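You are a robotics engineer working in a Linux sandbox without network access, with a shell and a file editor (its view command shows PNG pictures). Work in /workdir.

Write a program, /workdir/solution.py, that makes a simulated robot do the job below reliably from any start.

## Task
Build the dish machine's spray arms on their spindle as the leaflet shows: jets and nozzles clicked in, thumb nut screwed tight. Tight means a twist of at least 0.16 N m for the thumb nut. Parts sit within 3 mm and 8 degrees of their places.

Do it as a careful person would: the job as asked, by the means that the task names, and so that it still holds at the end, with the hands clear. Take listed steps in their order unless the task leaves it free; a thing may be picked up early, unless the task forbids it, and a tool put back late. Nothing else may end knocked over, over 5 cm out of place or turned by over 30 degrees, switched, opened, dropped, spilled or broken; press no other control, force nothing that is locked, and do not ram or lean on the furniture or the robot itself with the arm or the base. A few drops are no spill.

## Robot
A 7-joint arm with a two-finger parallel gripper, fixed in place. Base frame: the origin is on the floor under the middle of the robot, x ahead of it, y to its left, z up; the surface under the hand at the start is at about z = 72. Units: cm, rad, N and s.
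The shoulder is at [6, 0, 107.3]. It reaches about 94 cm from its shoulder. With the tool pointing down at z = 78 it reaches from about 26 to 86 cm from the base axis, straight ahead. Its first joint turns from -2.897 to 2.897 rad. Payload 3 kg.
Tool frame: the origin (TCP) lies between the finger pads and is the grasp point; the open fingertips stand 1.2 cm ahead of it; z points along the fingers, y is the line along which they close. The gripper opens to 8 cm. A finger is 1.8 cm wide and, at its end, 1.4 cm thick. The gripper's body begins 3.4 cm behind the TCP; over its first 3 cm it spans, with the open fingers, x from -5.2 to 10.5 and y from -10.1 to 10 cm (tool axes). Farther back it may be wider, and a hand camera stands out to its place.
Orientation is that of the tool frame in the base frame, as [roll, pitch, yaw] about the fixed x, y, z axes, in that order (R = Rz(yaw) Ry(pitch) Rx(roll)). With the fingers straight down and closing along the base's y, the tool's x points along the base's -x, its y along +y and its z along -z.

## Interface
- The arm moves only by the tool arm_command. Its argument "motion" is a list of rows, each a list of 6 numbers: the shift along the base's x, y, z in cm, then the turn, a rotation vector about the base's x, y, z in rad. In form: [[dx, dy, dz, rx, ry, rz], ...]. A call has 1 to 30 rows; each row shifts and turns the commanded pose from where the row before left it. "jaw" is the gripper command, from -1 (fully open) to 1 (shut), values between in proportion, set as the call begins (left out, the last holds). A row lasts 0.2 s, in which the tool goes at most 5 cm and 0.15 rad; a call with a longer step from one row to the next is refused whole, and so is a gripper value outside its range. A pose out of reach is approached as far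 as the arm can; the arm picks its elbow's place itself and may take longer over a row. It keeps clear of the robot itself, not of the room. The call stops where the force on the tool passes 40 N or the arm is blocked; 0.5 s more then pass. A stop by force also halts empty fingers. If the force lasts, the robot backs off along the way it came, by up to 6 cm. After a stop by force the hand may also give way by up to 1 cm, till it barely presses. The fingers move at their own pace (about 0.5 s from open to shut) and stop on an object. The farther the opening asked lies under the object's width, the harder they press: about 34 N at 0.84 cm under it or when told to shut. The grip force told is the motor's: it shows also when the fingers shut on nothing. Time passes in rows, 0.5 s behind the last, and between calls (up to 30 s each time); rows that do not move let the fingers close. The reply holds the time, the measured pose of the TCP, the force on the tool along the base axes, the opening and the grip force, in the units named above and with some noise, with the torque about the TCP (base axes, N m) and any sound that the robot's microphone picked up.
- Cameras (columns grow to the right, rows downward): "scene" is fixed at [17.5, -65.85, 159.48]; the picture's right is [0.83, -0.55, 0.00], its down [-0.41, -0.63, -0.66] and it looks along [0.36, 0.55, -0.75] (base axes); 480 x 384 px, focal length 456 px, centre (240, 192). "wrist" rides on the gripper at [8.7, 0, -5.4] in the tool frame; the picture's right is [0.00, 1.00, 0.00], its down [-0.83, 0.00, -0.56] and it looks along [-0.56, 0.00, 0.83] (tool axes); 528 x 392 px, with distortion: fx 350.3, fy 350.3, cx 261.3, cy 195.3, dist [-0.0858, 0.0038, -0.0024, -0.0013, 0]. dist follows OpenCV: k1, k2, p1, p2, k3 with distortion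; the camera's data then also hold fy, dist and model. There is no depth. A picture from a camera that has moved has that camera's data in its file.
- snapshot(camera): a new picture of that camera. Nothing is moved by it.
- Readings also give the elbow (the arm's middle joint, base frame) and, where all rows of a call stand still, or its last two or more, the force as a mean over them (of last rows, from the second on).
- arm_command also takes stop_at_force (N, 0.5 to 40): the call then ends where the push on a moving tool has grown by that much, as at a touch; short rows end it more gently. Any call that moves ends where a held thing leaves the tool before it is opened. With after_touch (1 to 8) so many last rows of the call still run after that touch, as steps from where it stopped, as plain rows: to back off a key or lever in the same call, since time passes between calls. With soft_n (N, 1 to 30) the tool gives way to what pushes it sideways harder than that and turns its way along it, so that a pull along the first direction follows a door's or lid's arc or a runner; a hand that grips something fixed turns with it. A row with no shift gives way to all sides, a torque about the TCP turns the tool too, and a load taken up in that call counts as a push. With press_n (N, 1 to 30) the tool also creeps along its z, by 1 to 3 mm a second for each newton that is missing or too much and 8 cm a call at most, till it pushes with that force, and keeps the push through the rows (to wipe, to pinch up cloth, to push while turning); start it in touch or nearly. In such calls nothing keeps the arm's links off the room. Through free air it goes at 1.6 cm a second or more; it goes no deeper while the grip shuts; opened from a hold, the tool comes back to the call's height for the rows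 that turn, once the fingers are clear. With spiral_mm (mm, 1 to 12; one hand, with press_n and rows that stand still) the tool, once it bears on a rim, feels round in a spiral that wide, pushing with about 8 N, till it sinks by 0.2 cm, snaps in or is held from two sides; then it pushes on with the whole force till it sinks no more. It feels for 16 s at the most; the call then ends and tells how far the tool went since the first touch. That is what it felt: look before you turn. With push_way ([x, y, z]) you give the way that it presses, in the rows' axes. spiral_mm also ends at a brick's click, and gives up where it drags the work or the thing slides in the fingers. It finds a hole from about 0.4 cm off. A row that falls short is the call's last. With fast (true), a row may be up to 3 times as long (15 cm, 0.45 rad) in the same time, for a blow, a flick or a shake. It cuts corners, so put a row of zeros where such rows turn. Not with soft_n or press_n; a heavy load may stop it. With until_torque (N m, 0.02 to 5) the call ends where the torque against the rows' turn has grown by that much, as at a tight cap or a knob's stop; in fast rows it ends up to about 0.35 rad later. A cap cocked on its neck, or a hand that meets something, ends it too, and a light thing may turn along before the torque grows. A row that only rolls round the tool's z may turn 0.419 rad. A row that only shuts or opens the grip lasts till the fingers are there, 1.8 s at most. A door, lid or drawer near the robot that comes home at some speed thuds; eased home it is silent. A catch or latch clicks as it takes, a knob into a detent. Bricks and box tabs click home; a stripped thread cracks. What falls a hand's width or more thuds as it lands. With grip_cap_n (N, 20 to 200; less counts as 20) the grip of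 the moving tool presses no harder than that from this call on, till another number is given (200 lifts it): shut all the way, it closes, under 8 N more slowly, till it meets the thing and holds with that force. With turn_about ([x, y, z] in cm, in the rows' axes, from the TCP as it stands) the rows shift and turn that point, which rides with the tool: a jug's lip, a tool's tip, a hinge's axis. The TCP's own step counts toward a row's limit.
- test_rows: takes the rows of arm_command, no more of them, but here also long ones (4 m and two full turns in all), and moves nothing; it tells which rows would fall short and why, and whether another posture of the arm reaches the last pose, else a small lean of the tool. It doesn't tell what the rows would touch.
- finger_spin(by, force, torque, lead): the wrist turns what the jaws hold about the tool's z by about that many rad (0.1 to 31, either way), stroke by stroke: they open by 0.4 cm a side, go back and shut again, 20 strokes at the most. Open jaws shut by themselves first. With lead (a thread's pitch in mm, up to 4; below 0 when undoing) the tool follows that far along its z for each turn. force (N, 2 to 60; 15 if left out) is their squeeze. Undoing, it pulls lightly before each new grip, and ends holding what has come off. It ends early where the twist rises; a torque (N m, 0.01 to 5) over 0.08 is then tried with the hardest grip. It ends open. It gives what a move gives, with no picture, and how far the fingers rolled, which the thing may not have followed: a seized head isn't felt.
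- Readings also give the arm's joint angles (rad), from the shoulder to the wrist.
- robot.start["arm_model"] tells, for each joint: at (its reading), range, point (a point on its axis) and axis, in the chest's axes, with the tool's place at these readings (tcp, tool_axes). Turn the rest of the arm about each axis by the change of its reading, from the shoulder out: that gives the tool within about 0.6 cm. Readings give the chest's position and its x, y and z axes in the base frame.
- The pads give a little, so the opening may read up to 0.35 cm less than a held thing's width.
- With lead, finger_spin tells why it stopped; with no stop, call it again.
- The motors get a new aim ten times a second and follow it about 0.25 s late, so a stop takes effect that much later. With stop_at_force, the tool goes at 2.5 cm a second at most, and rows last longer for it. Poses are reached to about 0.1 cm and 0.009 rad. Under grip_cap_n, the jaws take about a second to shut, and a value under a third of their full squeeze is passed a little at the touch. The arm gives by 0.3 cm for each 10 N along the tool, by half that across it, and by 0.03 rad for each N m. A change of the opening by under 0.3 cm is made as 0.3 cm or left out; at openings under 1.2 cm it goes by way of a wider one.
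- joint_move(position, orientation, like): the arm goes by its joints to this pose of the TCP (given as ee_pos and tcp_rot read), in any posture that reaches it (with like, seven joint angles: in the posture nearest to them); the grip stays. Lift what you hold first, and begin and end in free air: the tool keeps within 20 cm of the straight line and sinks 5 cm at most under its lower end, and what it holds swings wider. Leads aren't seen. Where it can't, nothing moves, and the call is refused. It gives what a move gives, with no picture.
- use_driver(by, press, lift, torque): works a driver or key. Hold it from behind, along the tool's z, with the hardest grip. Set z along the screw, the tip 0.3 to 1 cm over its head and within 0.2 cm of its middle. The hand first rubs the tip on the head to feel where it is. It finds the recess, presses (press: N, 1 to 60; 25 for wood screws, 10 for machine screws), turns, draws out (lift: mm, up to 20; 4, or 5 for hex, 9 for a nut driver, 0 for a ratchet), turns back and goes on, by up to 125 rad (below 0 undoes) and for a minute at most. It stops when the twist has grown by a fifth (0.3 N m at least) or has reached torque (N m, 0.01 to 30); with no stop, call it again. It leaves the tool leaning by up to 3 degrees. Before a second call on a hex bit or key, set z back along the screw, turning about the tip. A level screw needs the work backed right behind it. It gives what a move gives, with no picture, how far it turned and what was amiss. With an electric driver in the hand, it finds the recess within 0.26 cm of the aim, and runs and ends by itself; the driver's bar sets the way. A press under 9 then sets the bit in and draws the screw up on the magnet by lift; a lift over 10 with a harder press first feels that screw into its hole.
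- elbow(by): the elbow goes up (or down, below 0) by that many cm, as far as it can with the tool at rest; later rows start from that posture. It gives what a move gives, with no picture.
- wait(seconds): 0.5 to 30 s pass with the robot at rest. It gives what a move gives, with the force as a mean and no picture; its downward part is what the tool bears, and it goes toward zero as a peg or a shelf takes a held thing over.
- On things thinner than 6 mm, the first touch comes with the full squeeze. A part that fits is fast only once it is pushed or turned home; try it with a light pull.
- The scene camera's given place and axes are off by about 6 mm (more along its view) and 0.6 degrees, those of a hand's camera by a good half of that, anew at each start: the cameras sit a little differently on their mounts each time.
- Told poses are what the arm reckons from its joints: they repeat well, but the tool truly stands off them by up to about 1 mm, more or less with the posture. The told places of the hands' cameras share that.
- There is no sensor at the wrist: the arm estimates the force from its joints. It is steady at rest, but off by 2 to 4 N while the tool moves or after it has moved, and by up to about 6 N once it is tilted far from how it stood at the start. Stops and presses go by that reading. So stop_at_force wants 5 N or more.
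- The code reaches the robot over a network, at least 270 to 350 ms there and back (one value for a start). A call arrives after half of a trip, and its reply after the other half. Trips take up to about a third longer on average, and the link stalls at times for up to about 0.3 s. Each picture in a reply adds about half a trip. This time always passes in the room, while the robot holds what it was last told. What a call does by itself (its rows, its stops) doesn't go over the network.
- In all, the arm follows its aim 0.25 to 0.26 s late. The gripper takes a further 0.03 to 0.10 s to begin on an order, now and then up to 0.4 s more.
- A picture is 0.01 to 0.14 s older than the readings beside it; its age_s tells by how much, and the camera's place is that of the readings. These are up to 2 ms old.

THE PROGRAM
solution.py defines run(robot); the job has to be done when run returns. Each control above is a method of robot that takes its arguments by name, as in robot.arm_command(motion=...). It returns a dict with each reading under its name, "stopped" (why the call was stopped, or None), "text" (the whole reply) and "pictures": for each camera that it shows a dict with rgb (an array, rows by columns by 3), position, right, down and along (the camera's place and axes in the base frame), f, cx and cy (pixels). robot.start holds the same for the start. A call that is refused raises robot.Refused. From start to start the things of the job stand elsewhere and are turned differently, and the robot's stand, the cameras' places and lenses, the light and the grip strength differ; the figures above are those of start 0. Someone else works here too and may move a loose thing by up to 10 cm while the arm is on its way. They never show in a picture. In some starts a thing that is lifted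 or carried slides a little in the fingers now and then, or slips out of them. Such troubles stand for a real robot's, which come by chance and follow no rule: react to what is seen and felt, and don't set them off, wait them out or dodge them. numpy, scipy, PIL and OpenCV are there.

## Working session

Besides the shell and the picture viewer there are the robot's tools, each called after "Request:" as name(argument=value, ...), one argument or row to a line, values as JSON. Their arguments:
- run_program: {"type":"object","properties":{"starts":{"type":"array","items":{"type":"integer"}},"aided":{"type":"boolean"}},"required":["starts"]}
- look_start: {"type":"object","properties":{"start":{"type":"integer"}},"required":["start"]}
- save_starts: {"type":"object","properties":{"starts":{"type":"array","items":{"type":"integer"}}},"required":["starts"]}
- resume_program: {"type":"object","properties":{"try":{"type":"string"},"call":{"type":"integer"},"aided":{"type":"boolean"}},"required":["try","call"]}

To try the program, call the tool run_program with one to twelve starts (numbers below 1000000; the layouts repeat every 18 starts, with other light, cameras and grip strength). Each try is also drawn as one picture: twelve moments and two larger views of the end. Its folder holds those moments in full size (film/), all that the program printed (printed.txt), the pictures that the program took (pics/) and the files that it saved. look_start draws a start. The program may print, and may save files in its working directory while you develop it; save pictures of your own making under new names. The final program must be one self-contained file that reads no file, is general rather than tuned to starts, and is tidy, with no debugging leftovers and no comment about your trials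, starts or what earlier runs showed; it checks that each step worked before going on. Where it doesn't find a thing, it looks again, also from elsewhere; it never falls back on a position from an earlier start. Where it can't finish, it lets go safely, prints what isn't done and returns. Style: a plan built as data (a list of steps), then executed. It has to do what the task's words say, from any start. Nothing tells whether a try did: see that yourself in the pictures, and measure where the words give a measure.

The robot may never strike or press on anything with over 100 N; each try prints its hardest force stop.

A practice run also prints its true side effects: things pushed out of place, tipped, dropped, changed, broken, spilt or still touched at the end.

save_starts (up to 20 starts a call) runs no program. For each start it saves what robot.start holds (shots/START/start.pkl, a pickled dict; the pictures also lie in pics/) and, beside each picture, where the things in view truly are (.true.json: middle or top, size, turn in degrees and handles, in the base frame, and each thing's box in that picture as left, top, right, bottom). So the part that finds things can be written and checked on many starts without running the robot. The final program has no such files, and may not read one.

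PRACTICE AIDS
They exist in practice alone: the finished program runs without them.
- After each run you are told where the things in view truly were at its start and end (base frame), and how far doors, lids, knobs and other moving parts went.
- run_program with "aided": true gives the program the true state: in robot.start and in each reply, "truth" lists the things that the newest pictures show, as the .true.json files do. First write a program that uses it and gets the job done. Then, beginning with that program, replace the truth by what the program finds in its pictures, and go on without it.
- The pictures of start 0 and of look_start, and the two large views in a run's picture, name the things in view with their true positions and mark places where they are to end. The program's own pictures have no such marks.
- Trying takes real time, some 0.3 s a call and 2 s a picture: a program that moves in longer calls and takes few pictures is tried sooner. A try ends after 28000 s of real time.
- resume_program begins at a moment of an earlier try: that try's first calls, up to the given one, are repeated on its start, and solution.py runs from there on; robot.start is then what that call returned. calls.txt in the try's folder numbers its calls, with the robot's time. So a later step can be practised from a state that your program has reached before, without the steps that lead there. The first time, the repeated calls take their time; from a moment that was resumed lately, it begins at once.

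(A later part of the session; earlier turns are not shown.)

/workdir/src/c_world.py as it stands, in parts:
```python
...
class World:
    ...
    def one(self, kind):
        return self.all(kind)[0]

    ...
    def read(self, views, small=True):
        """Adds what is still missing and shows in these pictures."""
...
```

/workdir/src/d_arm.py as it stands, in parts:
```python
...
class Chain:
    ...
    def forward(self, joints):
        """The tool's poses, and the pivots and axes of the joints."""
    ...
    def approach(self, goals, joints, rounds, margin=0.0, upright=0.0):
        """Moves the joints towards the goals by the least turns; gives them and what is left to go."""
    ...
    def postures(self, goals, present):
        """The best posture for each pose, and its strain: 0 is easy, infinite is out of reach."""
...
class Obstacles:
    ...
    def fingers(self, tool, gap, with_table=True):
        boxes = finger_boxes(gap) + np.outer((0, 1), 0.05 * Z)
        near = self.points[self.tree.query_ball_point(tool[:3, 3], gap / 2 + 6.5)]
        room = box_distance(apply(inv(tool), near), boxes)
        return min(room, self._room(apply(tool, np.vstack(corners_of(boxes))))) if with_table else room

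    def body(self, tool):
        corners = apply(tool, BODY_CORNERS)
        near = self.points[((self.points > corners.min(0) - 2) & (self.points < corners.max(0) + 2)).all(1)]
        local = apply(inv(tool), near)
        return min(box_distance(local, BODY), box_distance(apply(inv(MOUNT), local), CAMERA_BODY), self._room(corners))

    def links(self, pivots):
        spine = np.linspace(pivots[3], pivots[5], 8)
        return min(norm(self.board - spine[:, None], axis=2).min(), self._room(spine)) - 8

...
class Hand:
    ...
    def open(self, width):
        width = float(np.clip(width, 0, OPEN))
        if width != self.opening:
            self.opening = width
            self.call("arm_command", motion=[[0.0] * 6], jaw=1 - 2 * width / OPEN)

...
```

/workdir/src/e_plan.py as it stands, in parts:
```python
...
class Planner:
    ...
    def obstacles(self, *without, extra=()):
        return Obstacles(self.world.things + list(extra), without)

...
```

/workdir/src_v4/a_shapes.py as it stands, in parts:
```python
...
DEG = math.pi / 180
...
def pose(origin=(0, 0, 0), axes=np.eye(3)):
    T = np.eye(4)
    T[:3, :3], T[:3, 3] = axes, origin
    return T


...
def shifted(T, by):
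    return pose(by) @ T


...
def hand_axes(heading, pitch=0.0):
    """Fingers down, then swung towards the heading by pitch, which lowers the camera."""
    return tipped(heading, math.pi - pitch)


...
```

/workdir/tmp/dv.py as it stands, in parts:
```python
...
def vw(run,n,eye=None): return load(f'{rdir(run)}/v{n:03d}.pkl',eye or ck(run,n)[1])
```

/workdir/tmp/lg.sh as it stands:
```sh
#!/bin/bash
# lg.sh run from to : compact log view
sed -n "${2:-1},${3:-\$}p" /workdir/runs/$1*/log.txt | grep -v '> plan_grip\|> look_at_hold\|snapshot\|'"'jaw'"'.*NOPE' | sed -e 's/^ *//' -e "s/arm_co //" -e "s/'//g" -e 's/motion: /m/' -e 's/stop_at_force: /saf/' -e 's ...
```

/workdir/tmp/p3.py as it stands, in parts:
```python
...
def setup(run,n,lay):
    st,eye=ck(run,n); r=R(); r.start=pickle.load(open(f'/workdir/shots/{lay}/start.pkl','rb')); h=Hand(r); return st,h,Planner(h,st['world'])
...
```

```bash
cd /workdir && python tmp/dg.py 037 | cut -c1-330; L=runs/037_start210/log.txt; a=$(grep -n "===== step 14" $L | head -1 | cut -d: -f1); W=170 bash tmp/lg.sh 037_start210 $a | grep -v "^#.*gap=[0-9.]* $\|follow_arms\|HITCH \(screw\|take\|plug\|set_in\)\|recover" | head -36;  grep -n "held thing left" $L | head -1 | cut -c1-200
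```

```text
037_start208  b! r! r! b! n! n! n! nP! nnN | lays 8 turns 2 | 
037_start209  b! r! r! b! n! n! n! n! nnN | lays 6 turns 1 | #84 uncover nut
037_start210  b! r! r! b! n! n n! n! n n n n n n n n | lays 7 turns 0 | #446 heard: thud; #446 stopped in row 10: the held thing left the tool; the commanded pose is; #536 uncover nozzle; #542 clear_round nozzle; #549 clear_round nut; #550 uncover nozzle; #556 clear_round nozzle; #557 uncover nozzle; #563 clear_round nozzle; #56
037_start213  b! r! r! b! n! n! nP! n!  nnN | lays 4 turns 1 | #589 stopped in row 6: the held thing left the tool; the commanded pose is 
037_start214  | lays 6 turns 0 | #123 unwind; #127 unwind; #133 unwind; #138 unwind; #142 unwind; #157 unwind; #161 unwind
037_start215  b! r! r! b! n! nPS! n! n! nnN | lays 6 turns 3 | 
===== step 14 fourth nozzle in the rinse arm after call 530 cpu=152
> plug nozzle -5.5
> set_in nozzle rinse arm@[66.45 14.03 82.04] tilt=0 s=0.61 yaw=-125.9 | err=[-0.05 0.03 -0.06] ttilt=0 tyaw=54.0 -5.5
> _read
= _read [] (4.2s)
> take nozzle@[ 51.92 -20.15 72.76] tilt=89 s=0.78 | err=[ 0.02 0.05 -0.04] ttilt=90 tyaw=-60.0
= plan_grip None (4.7s)
> uncover nozzle@[ 51.92 -20.15 72.76] tilt=89 s=0.78 | err=[ 0.02 0.05 -0.04] ttilt=90 tyaw=-60.0
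= plan_grip None (4.7s)
> study nozzle@[ 51.92 -20.15 72.76] tilt=89 s=0.78 | err=[ 0.02 0.05 -0.04] ttilt=90 tyaw=-60.0
= recognise True nozzle@[ 51.91 -20.22 72.79] tilt=90 s=0.71 | err=[ 0.01 -0.02 -0.01] ttilt=90 tyaw=-60.0 (1.1s)
= plan_grip None (4.7s)
> clear_round nozzle@[ 51.91 -20.22 72.79] tilt=90 s=0.71 | err=[ 0.01 -0.02 -0.01] ttilt=90 tyaw=-60.0
> take nut@[ 52.15 -17.76 73.46] tilt=52 s=0.72 | err=[ 0.25 -0.26 0.66] ttilt=0 tyaw=-29.0
= plan_grip [ 51.61 -17.87 74.69] head=-62 pitch=-0 o=[-0.74 0. 1.87] pitch=-48.1 y=-0.00 c=3.3 w=3.4 op=4.9 (2.0s)
> study nut@[ 52.15 -17.76 73.46] tilt=52 s=0.72 | err=[ 0.25 -0.26 0.66] ttilt=0 tyaw=-29.0
= recognise True nut@[ 51.88 -17.55 72.8 ] tilt=1 s=0.82 | err=[-0.02 -0.05 0. ] ttilt=0 tyaw=-29.0 (1.0s)
= plan_grip None (8.1s)
> clear_round nut@[ 51.88 -17.55 72.8 ] tilt=1 s=0.82 | err=[-0.02 -0.05 0. ] ttilt=0 tyaw=-29.0
= plan_grip None (8.2s)
!! HITCH clear_round there is no way to grip the nut
fourth nozzle in the rinse arm: there is no way to grip the nut
===== step 14 fourth nozzle in the rinse arm after call 550 cpu=209
> plug nozzle -5.5
> set_in nozzle rinse arm@[66.46 14.02 82.11] tilt=0 s=0.67 yaw=-126.3 | err=[-0.04 0.02 0.01] ttilt=0 tyaw=54.0 -5.5
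> take nozzle@[ 51.91 -20.22 72.79] tilt=90 s=0.71 | err=[ 0.01 -0.02 -0.01] ttilt=90 tyaw=-60.0
= plan_grip None (4.7s)
> uncover nozzle@[ 51.91 -20.22 72.79] tilt=90 s=0.71 | err=[ 0.01 -0.02 -0.01] ttilt=90 tyaw=-60.0
= plan_grip None (4.9s)
> study nozzle@[ 51.91 -20.22 72.79] tilt=90 s=0.71 | err=[ 0.01 -0.02 -0.01] ttilt=90 tyaw=-60.0
= recognise True nozzle@[ 51.92 -20.19 72.77] tilt=89 s=0.77 | err=[ 0.02 0.01 -0.03] ttilt=90 tyaw=-60.0 (1.3s)
= plan_grip None (4.7s)
> clear_round nozzle@[ 51.92 -20.19 72.77] tilt=89 s=0.77 | err=[ 0.02 0.01 -0.03] ttilt=90 tyaw=-60.0
= plan_grip None (4.7s)
fourth nozzle in the rinse arm: there is no way to grip the nozzle
===== step 14 fourth nozzle in the rinse arm after call 557 cpu=244
798:      #446 arm_co {'motion': 26} t=929.0 p=[58.25, -11.49, 88.6] F=[-0.4, 2.3, -1.5] gap=0.0  stopped in row 10: the held thing left the tool; the commanded pose is now the measured one ['heard: t
```

```bash
cd /workdir && L=runs/037_start214/log.txt; a=$(grep -n "no clear way" $L | head -1 | cut -d: -f1); W=230 bash tmp/lg.sh 037_start214 $((a-14)) | grep -v "follow_arms\|HITCH \(make_room\)\|recover\|^clear the\|=====\|> make_room" | head -60
```

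```text
#115 {m5} p=[50.04, -42.14, 79.38] F=[0.5, 0.3, -0.2] gap=2.69 
> take nozzle@[ 85.43 -21.47 72.67] tilt=87 s=0.75 | err=[-0.07 -0.17 -0.03] ttilt=90 tyaw=54.0
= plan_grip [ 85.53 -21.54 73.59] head=142 pitch=-25 o=[-0.5 -0.36 0.79] pitch=-25.0 y=1.00 c=2.5 w=2.343159223592629 op=3.8 (0.8s)
#116 {m30} p=[74.69, -28.1, 83.55] F=[0.7, 0.7, -0.7] gap=2.69 
#117 {m14} p=[85.51, -21.88, 83.5] F=[-2.7, -2.0, -0.4] gap=2.69 
#118 {m3} p=[85.54, -21.58, 83.59] F=[0.1, -1.0, -0.4] gap=2.69 
#119 {m1, jaw: np.float64(0.04)} p=[85.63, -21.48, 83.57] F=[0.4, -0.2, -1.1] gap=3.87 
= recognise True nozzle@[ 85.56 -21.24 72.71] tilt=91 s=0.80 | err=[0.06 0.06 0.01] ttilt=90 tyaw=54.0 (0.4s)
= plan_grip [ 85.55 -21.23 73.57] head=144 pitch=-25 o=[-0.35 -0.37 0.77] pitch=155.0 y=1.00 c=2.2 w=2.3211841397242523 op=3.8 (0.9s)
#121 {m1, jaw: np.float64(0.04)} p=[85.63, -21.48, 83.58] F=[0.4, -0.2, -1.2] gap=3.87 
#122 {m7} p=[85.54, -21.49, 107.97] F=[0.0, -1.0, -0.3] gap=3.87 
#123 joint_ {position: array([ 54.35, -13.49, 108. ]), like: array([-0.27, -0.31, 0.01, 2.51, -0.3 , 0.54, -2.54]), orientation: array([ 3.14, -0.44, -0.63])} p=[54.28, -13.47, 108.0] F=[0.8, 0.8, -0.5] gap=3.87 
!! HITCH take there is no clear way for the hand
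> take nozzle@[ 85.56 -21.24 72.71] tilt=91 s=0.80 | err=[0.06 0.06 0.01] ttilt=90 tyaw=54.0
= plan_grip [ 85.55 -21.23 73.57] head=144 pitch=-25 o=[-0.35 -0.37 0.77] pitch=155.0 y=1.00 c=2.2 w=2.3211841397242523 op=3.8 (0.9s)
#124 {m20} p=[85.6, -21.27, 83.57] F=[0.8, -0.2, -0.9] gap=3.87 
= recognise True nozzle@[ 85.56 -21.23 72.71] tilt=91 s=0.82 | err=[0.06 0.07 0.01] ttilt=90 tyaw=54.0 (0.4s)
= plan_grip [ 85.6 -21.25 73.59] head=144 pitch=-25 o=[-0.41 -0.37 0.77] pitch=155.0 y=1.00 c=2.3 w=2.3248686885795316 op=3.8 (0.9s)
#126 {m7} p=[85.62, -21.29, 107.95] F=[-0.1, 0.7, -0.3] gap=3.87 
#127 joint_ {position: array([ 54.35, -13.49, 108. ]), like: array([-0.27, -0.31, 0.01, 2.51, -0.29, 0.54, -2.55]), orientation: array([ 3.14, -0.44, -0.62])} p=[54.34, -13.53, 107.98] F=[1.8, 0.9, 0.0] gap=3.87 
!! HITCH take there is no clear way for the hand
> take nozzle@[ 85.56 -21.23 72.71] tilt=91 s=0.82 | err=[0.06 0.07 0.01] ttilt=90 tyaw=54.0
= plan_grip [ 85.54 -21.21 73.59] head=144 pitch=-30 o=[-0.41 -0.37 0.77] pitch=150.0 y=1.00 c=2.3 w=2.3248686885795316 op=3.8 (0.8s)
#128 {m20} p=[85.51, -21.18, 83.66] F=[-0.4, 0.5, -0.3] gap=3.87 
#129 {m1, jaw: np.float64(0.04)} p=[85.51, -21.19, 83.68] F=[-0.4, 0.5, -0.3] gap=3.87 
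= recognise True nozzle@[ 85.56 -21.25 72.7 ] tilt=91 s=0.78 | err=[0.06 0.05 0. ] ttilt=90 tyaw=54.0 (0.4s)
= plan_grip [ 85.54 -21.23 73.59] head=144 pitch=-30 o=[-0.41 -0.37 0.77] pitch=150.0 y=1.00 c=2.3 w=2.3239860996069623 op=3.8 (1.0s)
#131 {m1, jaw: np.float64(0.04)} p=[85.51, -21.19, 83.68] F=[-0.5, 0.5, -0.3] gap=3.87 
#132 {m7} p=[85.49, -21.23, 108.02] F=[1.6, -0.6, 0.3] gap=3.87 
#133 joint_ {position: array([ 54.35, -13.49, 108. ]), like: array([-0.27, -0.32, 0.01, 2.56, -0.43, 0.44, -2.43]), orientation: array([ 3.14, -0.52, -0.63])} p=[54.29, -13.51, 108.0] F=[0.6, -0.2, 0.4] gap=3.87 
!! HITCH take there is no clear way for the hand
> take nozzle@[ 85.56 -21.25 72.7 ] tilt=91 s=0.78 | err=[0.06 0.05 0. ] ttilt=90 tyaw=54.0
= plan_grip [ 85.54 -21.23 73.59] head=144 pitch=-30 o=[-0.41 -0.37 0.77] pitch=150.0 y=1.00 c=2.3 w=2.3239860996069623 op=3.8 (0.9s)
#134 {m20} p=[85.52, -21.21, 83.58] F=[0.9, 1.4, -1.7] gap=3.87 
= recognise True nozzle@[ 85.56 -21.27 72.7 ] tilt=91 s=0.78 | err=[0.06 0.03 0. ] ttilt=90 tyaw=54.0 (0.4s)
= plan_grip [ 85.54 -21.25 73.59] head=144 pitch=-30 o=[-0.42 -0.37 0.77] pitch=150.0 y=1.00 c=2.3 w=2.3216795636786216 op=3.8 (1.0s)
#136 {m1, jaw: np.float64(0.04)} p=[85.52, -21.21, 83.59] F=[1.0, 1.3, -1.7] gap=3.87 
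#137 {m7} p=[85.53, -21.2, 107.92] F=[1.4, 0.5, -1.9] gap=3.87 
#138 joint_ {position: array([ 54.35, -13.5 , 108. ]), like: array([-0.27, -0.32, 0.01, 2.56, -0.42, 0.44, -2.45]), orientation: array([ 3.14, -0.52, -0.62])} p=[54.29, -13.52, 108.05] F=[0.8, 0.1, -1.5] gap=3.87 
!! HITCH take there is no clear way for the hand
> take nozzle@[ 85.56 -21.27 72.7 ] tilt=91 s=0.78 | err=[0.06 0.03 0. ] ttilt=90 tyaw=54.0
= plan_grip [ 85.6 -21.29 73.59] head=144 pitch=-25 o=[-0.42 -0.37 0.77] pitch=155.0 y=1.00 c=2.2 w=2.3216795636786216 op=3.8 (0.8s)
#139 {m20} p=[85.61, -21.3, 83.55] F=[0.4, 0.6, -1.6] gap=3.87 
= recognise True nozzle@[ 85.55 -21.23 72.71] tilt=92 s=0.80 | err=[0.05 0.07 0.01] ttilt=90 tyaw=54.0 (0.4s)
= plan_grip [ 85.55 -21.22 73.57] head=144 pitch=-25 o=[-0.34 -0.37 0.77] pitch=155.0 y=1.00 c=2.3 w=2.328996458589174 op=3.8 (1.0s)
#141 {m7} p=[85.62, -21.3, 107.98] F=[1.4, 0.1, -1.5] gap=3.87 
#142 joint_ {position: array([ 54.35, -13.48, 108. ]), like: array([-0.27, -0.31, 0.01, 2.51, -0.3 , 0.54, -2.54]), orientation: array([ 3.14, -0.44, -0.63])} p=[54.38, -13.49, 107.98] F=[2.8, 1.2, -1.8] gap=3.87 
!! HITCH take there is no clear way for the hand
> take nozzle@[ 85.55 -21.23 72.71] tilt=92 s=0.80 | err=[0.05 0.07 0.01] ttilt=90 tyaw=54.0
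= plan_grip [ 85.68 -21.32 73.5 ] head=144 pitch=-15 o=[-0.35 -0.37 0.71] pitch=165.0 y=1.00 c=1.9 w=2.328996458589174 op=3.8 (0.9s)
#143 {m20} p=[85.62, -21.3, 83.49] F=[0.3, 1.0, -0.7] gap=3.87 
#144 {m1, jaw: np.float64(0.04)} p=[85.62, -21.3, 83.52] F=[0.3, 1.0, -0.6] gap=3.87 
= recognise True nozzle@[ 85.57 -21.28 72.68] tilt=91 s=0.81 | err=[ 0.07 0.02 -0.02] ttilt=90 tyaw=54.0 (0.4s)
= plan_grip [ 85.62 -21.31 73.51] head=144 pitch=-15 o=[-0.28 -0.37 0.77] pitch=165.0 y=1.00 c=2.2 w=2.3223709031644724 op=3.8 (0.9s)
#146 {m1, jaw: np.float64(0.04)} p=[85.62, -21.3, 83.52] F=[0.3, 1.1, -0.6] gap=3.87 
#147 {m6} p=[85.61, -21.22, 77.01] F=[-0.6, 1.2, -1.3] gap=3.87 
= recognise True nozzle@[ 85.56 -21.3 72.76] tilt=92 s=0.78 | err=[ 0.06 -0. 0.06] ttilt=90 tyaw=54.0 (0.8s)
= plan_grip [ 85.56 -21.3 73.6 ] head=145 pitch=-30 o=[-0.41 -0.36 0.71] pitch=150.0 y=1.00 c=2.6 w=2.3307829130795312 op=3.8 (1.0s)
#149 {m1, jaw: np.float64(0.04)} p=[85.61, -21.23, 77.03] F=[-0.7, 1.2, -1.3] gap=3.87 
#150 {m5} p=[85.55, -21.26, 76.59] F=[2.6, -1.6, 0.3] gap=3.87 
```

```bash
cd /workdir && export OMP_NUM_THREADS=1 OPENBLAS_NUM_THREADS=1 && grep -n "^RACK" src/a_shapes.py; grep -n "def finger_boxes" -A8 src/*.py; cat > tmp/q.py <<'EOF'
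exec(open('/workdir/tmp/p3.py').read().split("if __name__")[0])
v=vw('037_start210',554); cv2.imwrite('tmp/a.png',v.rgb[:,:,::-1])
st,h,pl=setup('037_start214',133,16); w=pl.world
ob=pl.obstacles()
goal=pose((85.55,-21.23,73.57+3.5),hand_axes(144*DEG,-25*DEG)); h.aim=shifted(goal,6.5*Z)
q,s=h.chain.postures([h.aim],h.joints); h.reply=dict(h.reply); h.reply['joint angles']=q[0]; h.reply['finger_gap']=3.87
print(q,s,w.one('leaflet').at[:3,3])
for up in (6.5,4,2,0,-3.5):
    T=shifted(goal,up*Z); q2,e=h.chain.approach(T[None],q,15,margin=.02); pv=h.chain.forward(q2)[1][0]
    print(up,'fingers %.2f body %.2f links %.2f err %.3f'%(ob.fingers(T,3.87),ob.body(T),ob.links(pv),e[0]),pv[3],pv[5])
EOF
python tmp/q.py
```

```text
246:RACK = Shape(Block((-10, -5.5, 0), (10, 5.5, 2.0)))
src/b_vision.py:25:def finger_boxes(gap):
src/b_vision.py-26-    boxes = np.array(FINGER) + Y * gap / 2
src/b_vision.py-27-    return np.concatenate([boxes, np.sort(boxes * (1, -1, 1), axis=1)])
src/b_vision.py-28-
src/b_vision.py-29-
src/b_vision.py-30-def corners_of(boxes):
src/b_vision.py-31-    picks = np.array(list(itertools.product((0, 1), repeat=3)))
src/b_vision.py-32-    return boxes[:, picks, np.arange(3)]
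src/b_vision.py-33-
[[-0.298  1.018  0.064  1.227 -0.414  0.52  -2.466]] [0.] [ 92.578 -17.682  71.993]
6.5 fingers 10.10 body 7.31 links 6.77 err 0.000 [ 36.003  -8.637 116.886] [ 70.208 -16.881  99.426]
4 fingers 6.31 body 6.39 links 4.31 err 0.000 [ 36.46   -8.688 115.262] [ 70.209 -16.96   96.948]
2 fingers 4.36 body 5.67 links 2.34 err 0.000 [ 36.786  -8.717 113.853] [ 70.209 -17.014  94.962]
0 fingers 2.50 body 4.83 links 0.37 err 0.000 [ 37.065  -8.735 112.338] [ 70.21  -17.057  92.974]
-3.5 fingers 0.10 body 2.75 links -3.04 err 0.000 [ 37.402  -8.731 109.395] [ 70.211 -17.099  89.486]
```

View /workdir/tmp/a.png

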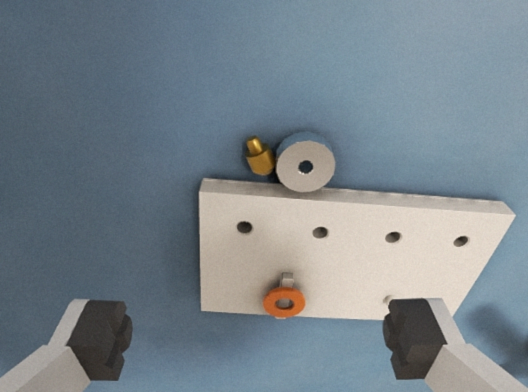

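```bash
cd /workdir && wc -l src/* && cat src/e_plan.py
```

```text
   265 src/a_shapes.py
   341 src/b_vision.py
   327 src/c_world.py
   324 src/d_arm.py
   351 src/e_plan.py
   665 src/f_job.py
  2273 total


# ---------------------------------------------------------------- planning

PAD_MIDDLE, PAD_HALF = np.array([0, 0, 0.3]), 0.9
PAD_CORNERS = np.array([(-0.9, 0, 1.2), (0.9, 0, 1.2)])
SIDEWAYS, FLATTEST = -75 * DEG, -82.5 * DEG
USUAL_HOLD = pose((-1.05, 0, 0.72), hand_axes(0, -81 * DEG).T)
ROUND = np.arange(0, 360, 7.5) * DEG
HIGHER = 3.0


@dataclass
class Grip:
    """A part between the pads: the hand's pose that takes it, and the part's pose in the tool."""
    part: Thing
    tool: np.ndarray
    hold: np.ndarray
    width: float
    cost: float = 0.0
    opening: float = OPEN


def hand_pitch(hold):
    """The pitch that the hand has while a part held like this stands upright."""
    return math.atan2(-hold[0, 2], -hold[2, 2])


def upended(shape, T):
    """A ring or the nut turned over, with its rim where it was."""
    return T @ pose(Z * sum(shape.band), spin(X * math.pi))


def closings(part, to_fit):
    """The lines along which the fingers may close on a part: (direction, width, points of contact, floor, cost).

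    The square ones come first. The others hold less well and only serve to move the part.
    """
    shape, axes = part.shape, part.at[:3, :3]
    band = apply(part.at, np.outer(np.linspace(*shape.band, 9), Z))
    if shape.sockets:
        ways = [axes @ level((side + turn) * DEG) for side in (90, -90) for turn in (0, 14, -14, 27, -27)]
    else:
        first = unit(np.cross(axes[:, 2], Z if abs(axes[2, 2]) < 0.999 else X))
        ways = [spin(axes[:, 2] * turn * DEG) @ first for turn in range(0, 360, 15)]
    found = [(way, shape.width, band, TABLE + 0.1, 0) for way in ways if abs(way[2]) < 0.55]
    if to_fit:
        return found
    if shape.sockets:
        hub = apply(part.at, np.outer(np.linspace(shape.seat + 0.35, shape.high[2], 3), Z))
        return found + [(axes @ level((end + turn) * DEG), shape.width, hub, part.at[2, 3] + shape.seat + 0.02, 2)
                        for end in (0, 180) for turn in (0, 20, -20, 40, -40)]
    skin = apply(part.at, shape.skin)
    for way in (level(bearing(axes[:, 2]) + turn * DEG) for turn in range(0, 360, 15)):
        spread, slant = skin @ way, abs(way @ axes[:, 2])
        ends = [skin[abs(spread - end) < 0.05].mean(0) for end in (spread.min(), spread.max())]
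        if slant > 0.2:
            found.append((way, np.ptp(spread), np.mean(ends, 0)[None], TABLE + 0.1, 1.5 if slant > 0.99 else 4))
    return found


def grips(part, to_fit):
    """The grips on a part that the table allows; with to_fit, only those it can be fitted with."""
    shape, found = part.shape, []
    offsets = np.stack(np.meshgrid(np.arange(-14, 15) * 0.07, [0], np.arange(3, 22) * 0.06), -1).reshape(-1, 3)
    for (way, width, contacts, floor, extra), pitch in itertools.product(closings(part, to_fit),
                                                                         np.arange(-45, 41, 5) * DEG):
        ahead = spin(-way * pitch) @ unit(way * way[2] - Z)
        axes, middle = np.c_[np.cross(way, ahead), way, ahead], contacts.mean(0)
        at = upended(shape, part.at) if shape.two_faced and (axes.T @ part.at[:3, 2]) @ (1, 0, -1) < 0 else part.at
        inset = PAD_HALF - abs(offsets[:, None] + (contacts - middle) @ axes - PAD_MIDDLE).max(-1)
        bite = ramp(inset, 0, 0.5).mean(1)
        height = middle[2] - offsets @ axes[2]
        lowest = height + (PAD_CORNERS @ axes[2]).min() - (width / 2 + 2.0) * abs(way[2])
        cost = np.where((bite > 0.13) & (lowest > floor), 2.5 * (1 - bite), np.inf)
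        cost += extra + 0.3 * abs(offsets[:, 0]) + 3 * abs(way[2]) + 0.5 * pitch ** 2
        if to_fit:
            cost += fitting_cost(shape, pose(axes=axes.T) @ shifted(at, -middle), offsets)
        while np.isfinite(cost).any():
            best = cost.argmin()
            tool = pose(middle - axes @ offsets[best], axes)
            found.append(Grip(part, tool, inv(tool) @ at, width, cost[best]))
            cost[height < height[best] + 0.2] = np.inf
    return found


def fitting_cost(shape, local, offsets=np.zeros((1, 3)), lenient=0.0):
    """How ill a hold suits the fitting of a part, for each offset of the part in the pads."""
    pitch, up = hand_pitch(local), local[:3, 2]
    proud = (PAD_MIDDLE - local[:3, 3] - offsets) @ up - PAD_HALF * abs(up).sum() + lenient
    off = max(0, abs(pitch) - lenient / 2)
    if shape in (JET, NOZZLE):
        cost = 3 * min(abs(pitch - SIDEWAYS) - lenient / 2, off)
        return np.where((proud > 0.1) & (cost < 0.7) & (pitch > FLATTEST - lenient), cost, np.inf)
    if shape is NUT:
        centred = abs(local[0, 3] + offsets[:, 0]) < 0.04 + lenient
        return np.where((proud > 0) & centred & (off < 4 * DEG), 8 * off, np.inf)
    if shape.sockets:
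        return np.where((proud > 0.3 - 4 * lenient) & (off < 31 * DEG), off + 2 * abs(local[1, 0]), np.inf)
    cost = min(abs(pitch - SIDEWAYS) + 0.3, off) if -92 * DEG - lenient < pitch < 31 * DEG + lenient else np.inf
    return np.where(proud > -0.08 - lenient, cost, np.inf)


def aligned(tool, hold, seat):
    """The tool's pose changed just enough to stand a held part on a seat."""
    part = tool @ hold
    hinge = np.cross(part[:3, 2], seat[:3, 2])
    turn = unit(hinge) * math.atan2(norm(hinge), part[:3, 2] @ seat[:3, 2])
    return nudged(tool, np.r_[seat[:3, 3] - part[:3, 3], turn], part[:3, 3])


def hovering(tool, up=1.9):
    """The hand's pose drawn back from a socket so far that the camera sees the socket over the fingers."""
    return shifted(tool, up * Z - (2.4 + 1.2 * up) * unit(tool[:3, 2] * (1, 1, 0)))


def mouth(arm, reach):
    """The pose of a socket's mouth, leaning as it does when the push tips the arm on the spindle."""
    return pose(apply(arm.at, np.array([reach, 0, arm.shape.seat])), tipped(arm.heading, math.copysign(TIPPING, reach)))


def landing(tool, arm, reach):
    """The hand's pose at a socket, changed so that the stem stands upright on the bar just outside that socket."""
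    beside = apply(arm.at, np.array([reach + math.copysign(2 * arm.shape.mouth + 0.05, reach), 0, arm.shape.seat]))
    return pose(beside, spin(Z * arm.heading)) @ inv(mouth(arm, reach)) @ tool


def laying(shape, hold):
    """How to lay a held part on the table so that it is easy to fit next: (cost, hand's pose at heading 0)."""
    if shape in (JET, NOZZLE):
        rests = [(90, 12, 0)]
    elif shape is NUT:
        rests = [(0, 25, 0), (90, 9, 4), (180, 10, 9)]
    else:
        rests = [(0, 25, 0), (180, 25, 0), (90, 9, 2)] if shape.two_faced else [(0, 8, 0)]
    pitches = np.arange(-60, 41, 2) * DEG
    ups = np.c_[-np.sin(pitches), 0 * pitches, -np.cos(pitches)]
    part_low = (apply(hold, shape.skin) @ ups.T).min(0)
    hand_low = np.minimum((PAD_CORNERS @ ups.T).min(0) - 0.08, (BODY_CORNERS @ ups.T).min(0) - 0.25)
    fall, tilts = np.maximum(part_low - hand_low, 0), np.arccos(np.clip(ups @ hold[:3, 2], -1, 1)) / DEG
    cost = np.min([np.where(abs(tilts - tilt) < off, extra + abs(tilts - tilt) / off * 1.5, 14 + abs(tilts - tilt) / 30)
                   for tilt, off, extra in rests], 0) + 3 * fall + 10 * (fall > 0.5) + 0.3 * pitches ** 2
    best = cost.argmin()
    return cost[best], pose(Z * (TABLE + 0.04 + fall[best] - part_low[best]), hand_axes(0, pitches[best]))


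class Planner:
    """Picks poses for the hand that the arm reaches and that keep clear of things.

    Unrest adds chance to the costs, so that a step that has failed is not tried in just the same way again.
    """

    def __init__(self, hand, world):
        self.hand, self.world = hand, world
        self.unrest, self.dice = 0.0, np.random.default_rng(0)

    def obstacles(self, *without, extra=()):
        return Obstacles(self.world.things + list(extra), without)

    def best(self, tools, costs, check, enough=6):
        """The cheapest of the poses, as (cost, index); check(index) adds to the cost, or is None if ruled out."""
        if not len(tools):
            return None
        joints, strain = self.hand.chain.postures(tools, self.hand.joints)
        costs = np.array(costs) + 0.5 * strain + 0.08 * norm(joints - self.hand.joints, axis=1)
        costs += self.unrest * self.dice.random(len(costs))
        found = []
        for index in np.argsort(costs)[:np.isfinite(costs).sum()]:
            if len(found) >= enough or (found and costs[index] > min(found)[0]):
                break
            extra = check(index)
            if extra is not None:
                found.append((costs[index] + extra, index))
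        return min(found, default=None)

    @staticmethod
    def crowding(obstacles, tool, gap, lifts=(0, 2, 5, 10), spare=0.12):
        """A cost for little room round the hand at a pose and above it; None for too little."""
        body, fingers = 99, 99
        for lift in lifts:
            body = min(body, obstacles.body(shifted(tool, Z * lift)))
            fingers = min(fingers, obstacles.fingers(shifted(tool, Z * lift), gap, with_table=False))
            if body < 0.2 or fingers < spare:
                return None
        return 1.2 * ramp(body, 1.2, 0.2) + ramp(fingers, 0.5, 0.1)

    def grip(self, part, to_fit, extra=(), without=(), near=None):
        """The best grip on a part, to fit it with or else to lay it elsewhere; None if there is none."""
        obstacles, itself = self.obstacles(part, *without, extra=extra), self.obstacles(*without)
        overhead = Obstacles([thing for thing in self.world.things + list(extra)
                              if thing.fitted or thing.kind == "leaflet"], without)
        if any(overhead.load(part.shape, shifted(part.at, Z * lift)) < 0.1 for lift in np.arange(2.5, 12)):
            return None
        options = grips(part, to_fit)
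        for grip in options:
            grip.cost += 0 if to_fit else laying(part.shape, grip.hold)[0]
            grip.cost += 0 if near is None else 2 * norm(turn_between(near, grip.tool))
        options.sort(key=lambda grip: grip.cost)

        def check(grip):
            for play, cost in ((1.5, 0), (0.7, 0.6)):
                crowding = self.crowding(obstacles, grip.tool, grip.width + play)
                if crowding is not None and itself.body(grip.tool) > 0.2:
                    grip.opening = grip.width + play
                    return crowding + cost + 2 * ramp(obstacles.fingers(grip.tool, grip.width - 0.2, False), 0.15, -0.1)
            return None
        for first in range(0, len(options), 600):
            some = options[first:first + 600]
            found = self.best([grip.tool for grip in some], [grip.cost for grip in some],
                              lambda index: check(some[index]), 12)
            if found:
                return some[found[1]]
        return None

    def threading(self, held, seat, spins=ROUND):
        """The best pose of the hand that holds a part at a seat on the spindle; None if there is none."""
        obstacles = self.obstacles(held.part)
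        tools = [seat @ pose(axes=spin(Z * turn)) @ inv(held.hold) for turn in spins]

        def check(index):
            if obstacles.load(held.part.shape, shifted(tools[index] @ held.hold, 1.5 * Z)) < 0:
                return None
            return self.crowding(obstacles, tools[index], held.width + 0.8, (0, 2, 5), -0.5)
        found = self.best(tools, np.zeros(len(tools)), check, 48)
        return found and tools[found[1]]

    def plugging(self, held, arm, reach, extra=(), spins=ROUND):
        """The best pose of the hand that holds a part in a socket, as (cost, pose); None if there is none."""
        obstacles = self.obstacles(held.part, extra=extra)
        below = self.obstacles(held.part, arm, *self.world.riders(arm), extra=[ghost for ghost in extra if ghost is not arm])
        tools = [mouth(arm, reach) @ pose(axes=spin(Z * turn)) @ inv(held.hold) for turn in spins]

        def check(index):
            tool, gap = tools[index], held.width + 0.8
            sunk = shifted(tool, -Z * TIPPING * abs(reach))
            if below.body(sunk) < 0.15 or below.fingers(sunk, gap) < 0.1:
                return None
            if obstacles.hand(hovering(tool), gap, (NOZZLE, held.hold)) < 0.25:
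                return None
            landed = shifted(landing(tool, arm, reach), 0.8 * Z)
            if obstacles.body(landed) < 0.2 or below.body(shifted(landed, -Z * TIPPING * abs(reach))) < 0.15:
                return None
            return self.crowding(obstacles, shifted(tool, 0.3 * Z), gap, (0, 2, 5), -0.3)
        hovers = [shifted(hovering(tool), up * Z) for up in (0, HIGHER) for tool in tools]
        strain = self.hand.chain.postures(hovers, self.hand.joints)[1].reshape(2, -1).max(0)
        found = self.best(tools, 0.3 * strain, check, 48)
        return found and (found[0], tools[found[1]])

    def above(self, part, axes, height, gap, across):
        """The best pose of the hand over a part, along these axes and with its fingers closing across; or None."""
        obstacles = self.obstacles(part)
        tools = [pose(apply(part.at, height * Z), axes @ hand_axes(turn)) for turn in ROUND[::2]]
        found = self.best(tools, [3 * norm(np.cross(tool[:3, 1], across)) for tool in tools],
                          lambda index: self.crowding(obstacles, tools[index], gap, (0, 2, 5), -0.3))
        return found and tools[found[1]]

    def reaches(self, arm, reach, extra=()):
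        """What it costs to fill a socket with a part that is held as usual."""
        found = self.plugging(Grip(None, None, USUAL_HOLD, JET.width), arm, reach, extra, ROUND[::2])
        return found[0] if found else np.inf

    def working_arms(self):
        """The two arms as they will stand on the spindle, turned so that all their sockets are in reach."""
        axis, options = self.world.one("spindle").at[:3, 3], []
        for slant in (45, -45, 30, -30, 60, -60):
            heading = bearing(axis) + slant * DEG
            arms = [Thing(kind, pose(axis + Z * height, spin(Z * (heading + turn))), fitted=True)
                    for kind, height, turn in (("wash arm", 4.5, 0), ("rinse arm", 9.1, math.pi / 2))]
            options.append((sum(min(10, self.reaches(arm, reach, arms[:count + 1]))
                                for count, arm in enumerate(arms) for reach in arm.shape.sockets), arms))
        return min(options, key=FIRST)[1]

    def spot(self, held, extra, choosy=True):
        """A pose of the hand that lays a held part on a bare place; if choosy, one from where it is easy to fit."""
        part, shape, hold = held.part, held.part.shape, held.hold
        laid, obstacles, spots = laying(shape, hold)[1], self.obstacles(part), self.world.bare[::3]
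        room = obstacles.tree.query(np.c_[spots, np.full(len(spots), TABLE + 0.5)])[0] - min(shape.reach, 4)
        out = norm(spots, axis=1)
        costs = (0.04 * norm(spots - self.hand.aim[:2, 3], axis=1) + 0.06 * abs(out - 58) + 2 * ramp(out, 48, 38)
                 + 3 * ramp(room, 8, 2) + 3 * ramp(norm(spots - self.world.one("spindle").at[:2, 3], axis=1), 29, 18))
        tried = []
        for spot in spots[room > 2][np.argsort(costs[room > 2])]:
            if len(tried) > 50:
                break
            if not self.world.on_table(spot, 9) or any(norm(spot - other) < 4 for other in tried):
                continue
            tried.append(spot)
            tools = [pose((*spot, 0), spin(Z * heading)) @ laid for heading in np.arange(0, 360, 30) * DEG]

            def check(index):
                tool = tools[index]
                later = at_rest(shape, tool @ hold)
                ends = apply(later, np.array([shape.low, shape.high]))
                if (obstacles.tree.query(apply(later, shape.skin[::2]))[0].min() < (2 if part.small else 3.5)
                        or not all(self.world.on_table(end, 4) for end in ends)):
                    return None
                crowding = self.crowding(obstacles, tool, held.width + 1.2, (0, 4))
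                return None if crowding is None or (choosy and not self._can_go_on(part, later, extra)) else crowding
            found = self.best(tools, [(tool @ hold)[:2, 2] @ unit(spot) for tool in tools], check, 1)
            if found:
                return tools[found[1]]
        return None

    def _can_go_on(self, part, later, extra):
        with self.world.supposing([(part, later)]):
            return self.grip(part, part.shape is not NUT or tilt_of(later) < 0.1, extra) is not None

    def viewpoint(self, point, distance, earlier=()):
        """A pose of the hand from which the camera sees a point, from another side than the earlier pictures."""
        obstacles, tools, costs, rays = self.obstacles(), [], [], []
        used = [unit(point - view.camera[:3, 3]) for view in earlier]
        for heading, pitch in itertools.product(np.arange(0, 360, 30) * DEG, np.arange(-30, 31, 10) * DEG):
            axes = hand_axes(heading + bearing(point), pitch)
            ray = axes @ MOUNT[:3, :3] @ unit((0, -0.12, 1))
            rays.append(ray)
            tools.append(pose(point - ray * distance - axes @ MOUNT[:3, 3], axes))
            costs.append(2 * abs(math.acos(-ray[2]) - 0.5) + 0.25 * norm(turn_between(self.hand.aim, tools[-1]))
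                         + 3 * sum(ramp(norm(ray - other), 0.7, 0) for other in used))

        def check(index):
            if obstacles.hand(tools[index], OPEN) < 1.5:
                return None
            sight = point - np.outer(np.arange(3, distance), rays[index])
            return 6 * ramp(obstacles.tree.query(sight)[0].min(), 1.8, 0.5)
        found = self.best(tools, costs, check, 40)
        return found and tools[found[1]]

    def turning(self, arm, angle):
        """The poses of the hand that, astride a fitted arm, turn it by an angle; None if there are none."""
        obstacles, shape = self.obstacles(arm, *self.world.riders(arm)), arm.shape
        turns = np.linspace(0, angle, 2 + int(abs(angle) / (3 * DEG)))
        spots = (np.mean(np.abs(shape.sockets)), shape.high[0] - 1.4)
        ways = [[arm.at @ pose(axes=spin(Z * turn)) @ pose((end * reach, 0, 1.6), hand_axes(heading, pitch * DEG))
                 for turn in turns]
                for pitch in (0, -20, 20) for end in (1, -1) for reach in spots for heading in (0, math.pi)]

        def check(index):
            way = ways[index]
            if self.obstacles().body(way[0]) < 0.3:
                return None
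            costs = [self.crowding(obstacles, tool, shape.bar + 1.6) for tool in way[::3] + way[-1:]]
            if None in costs:
                return None
            joints, strain = self.hand.chain.postures(way[:1], self.hand.joints)
            for tool in way:
                joints, error = self.hand.chain.approach(tool[None], joints, 6, margin=0.08)
                if error[0] > 0.005 or joints[0, 3] < 0.6:
                    return None
            return max(costs)
        found = self.best([way[0] for way in ways], np.arange(len(ways)) // 8 * 0.3, check, 6)
        return found and ways[found[1]]
```

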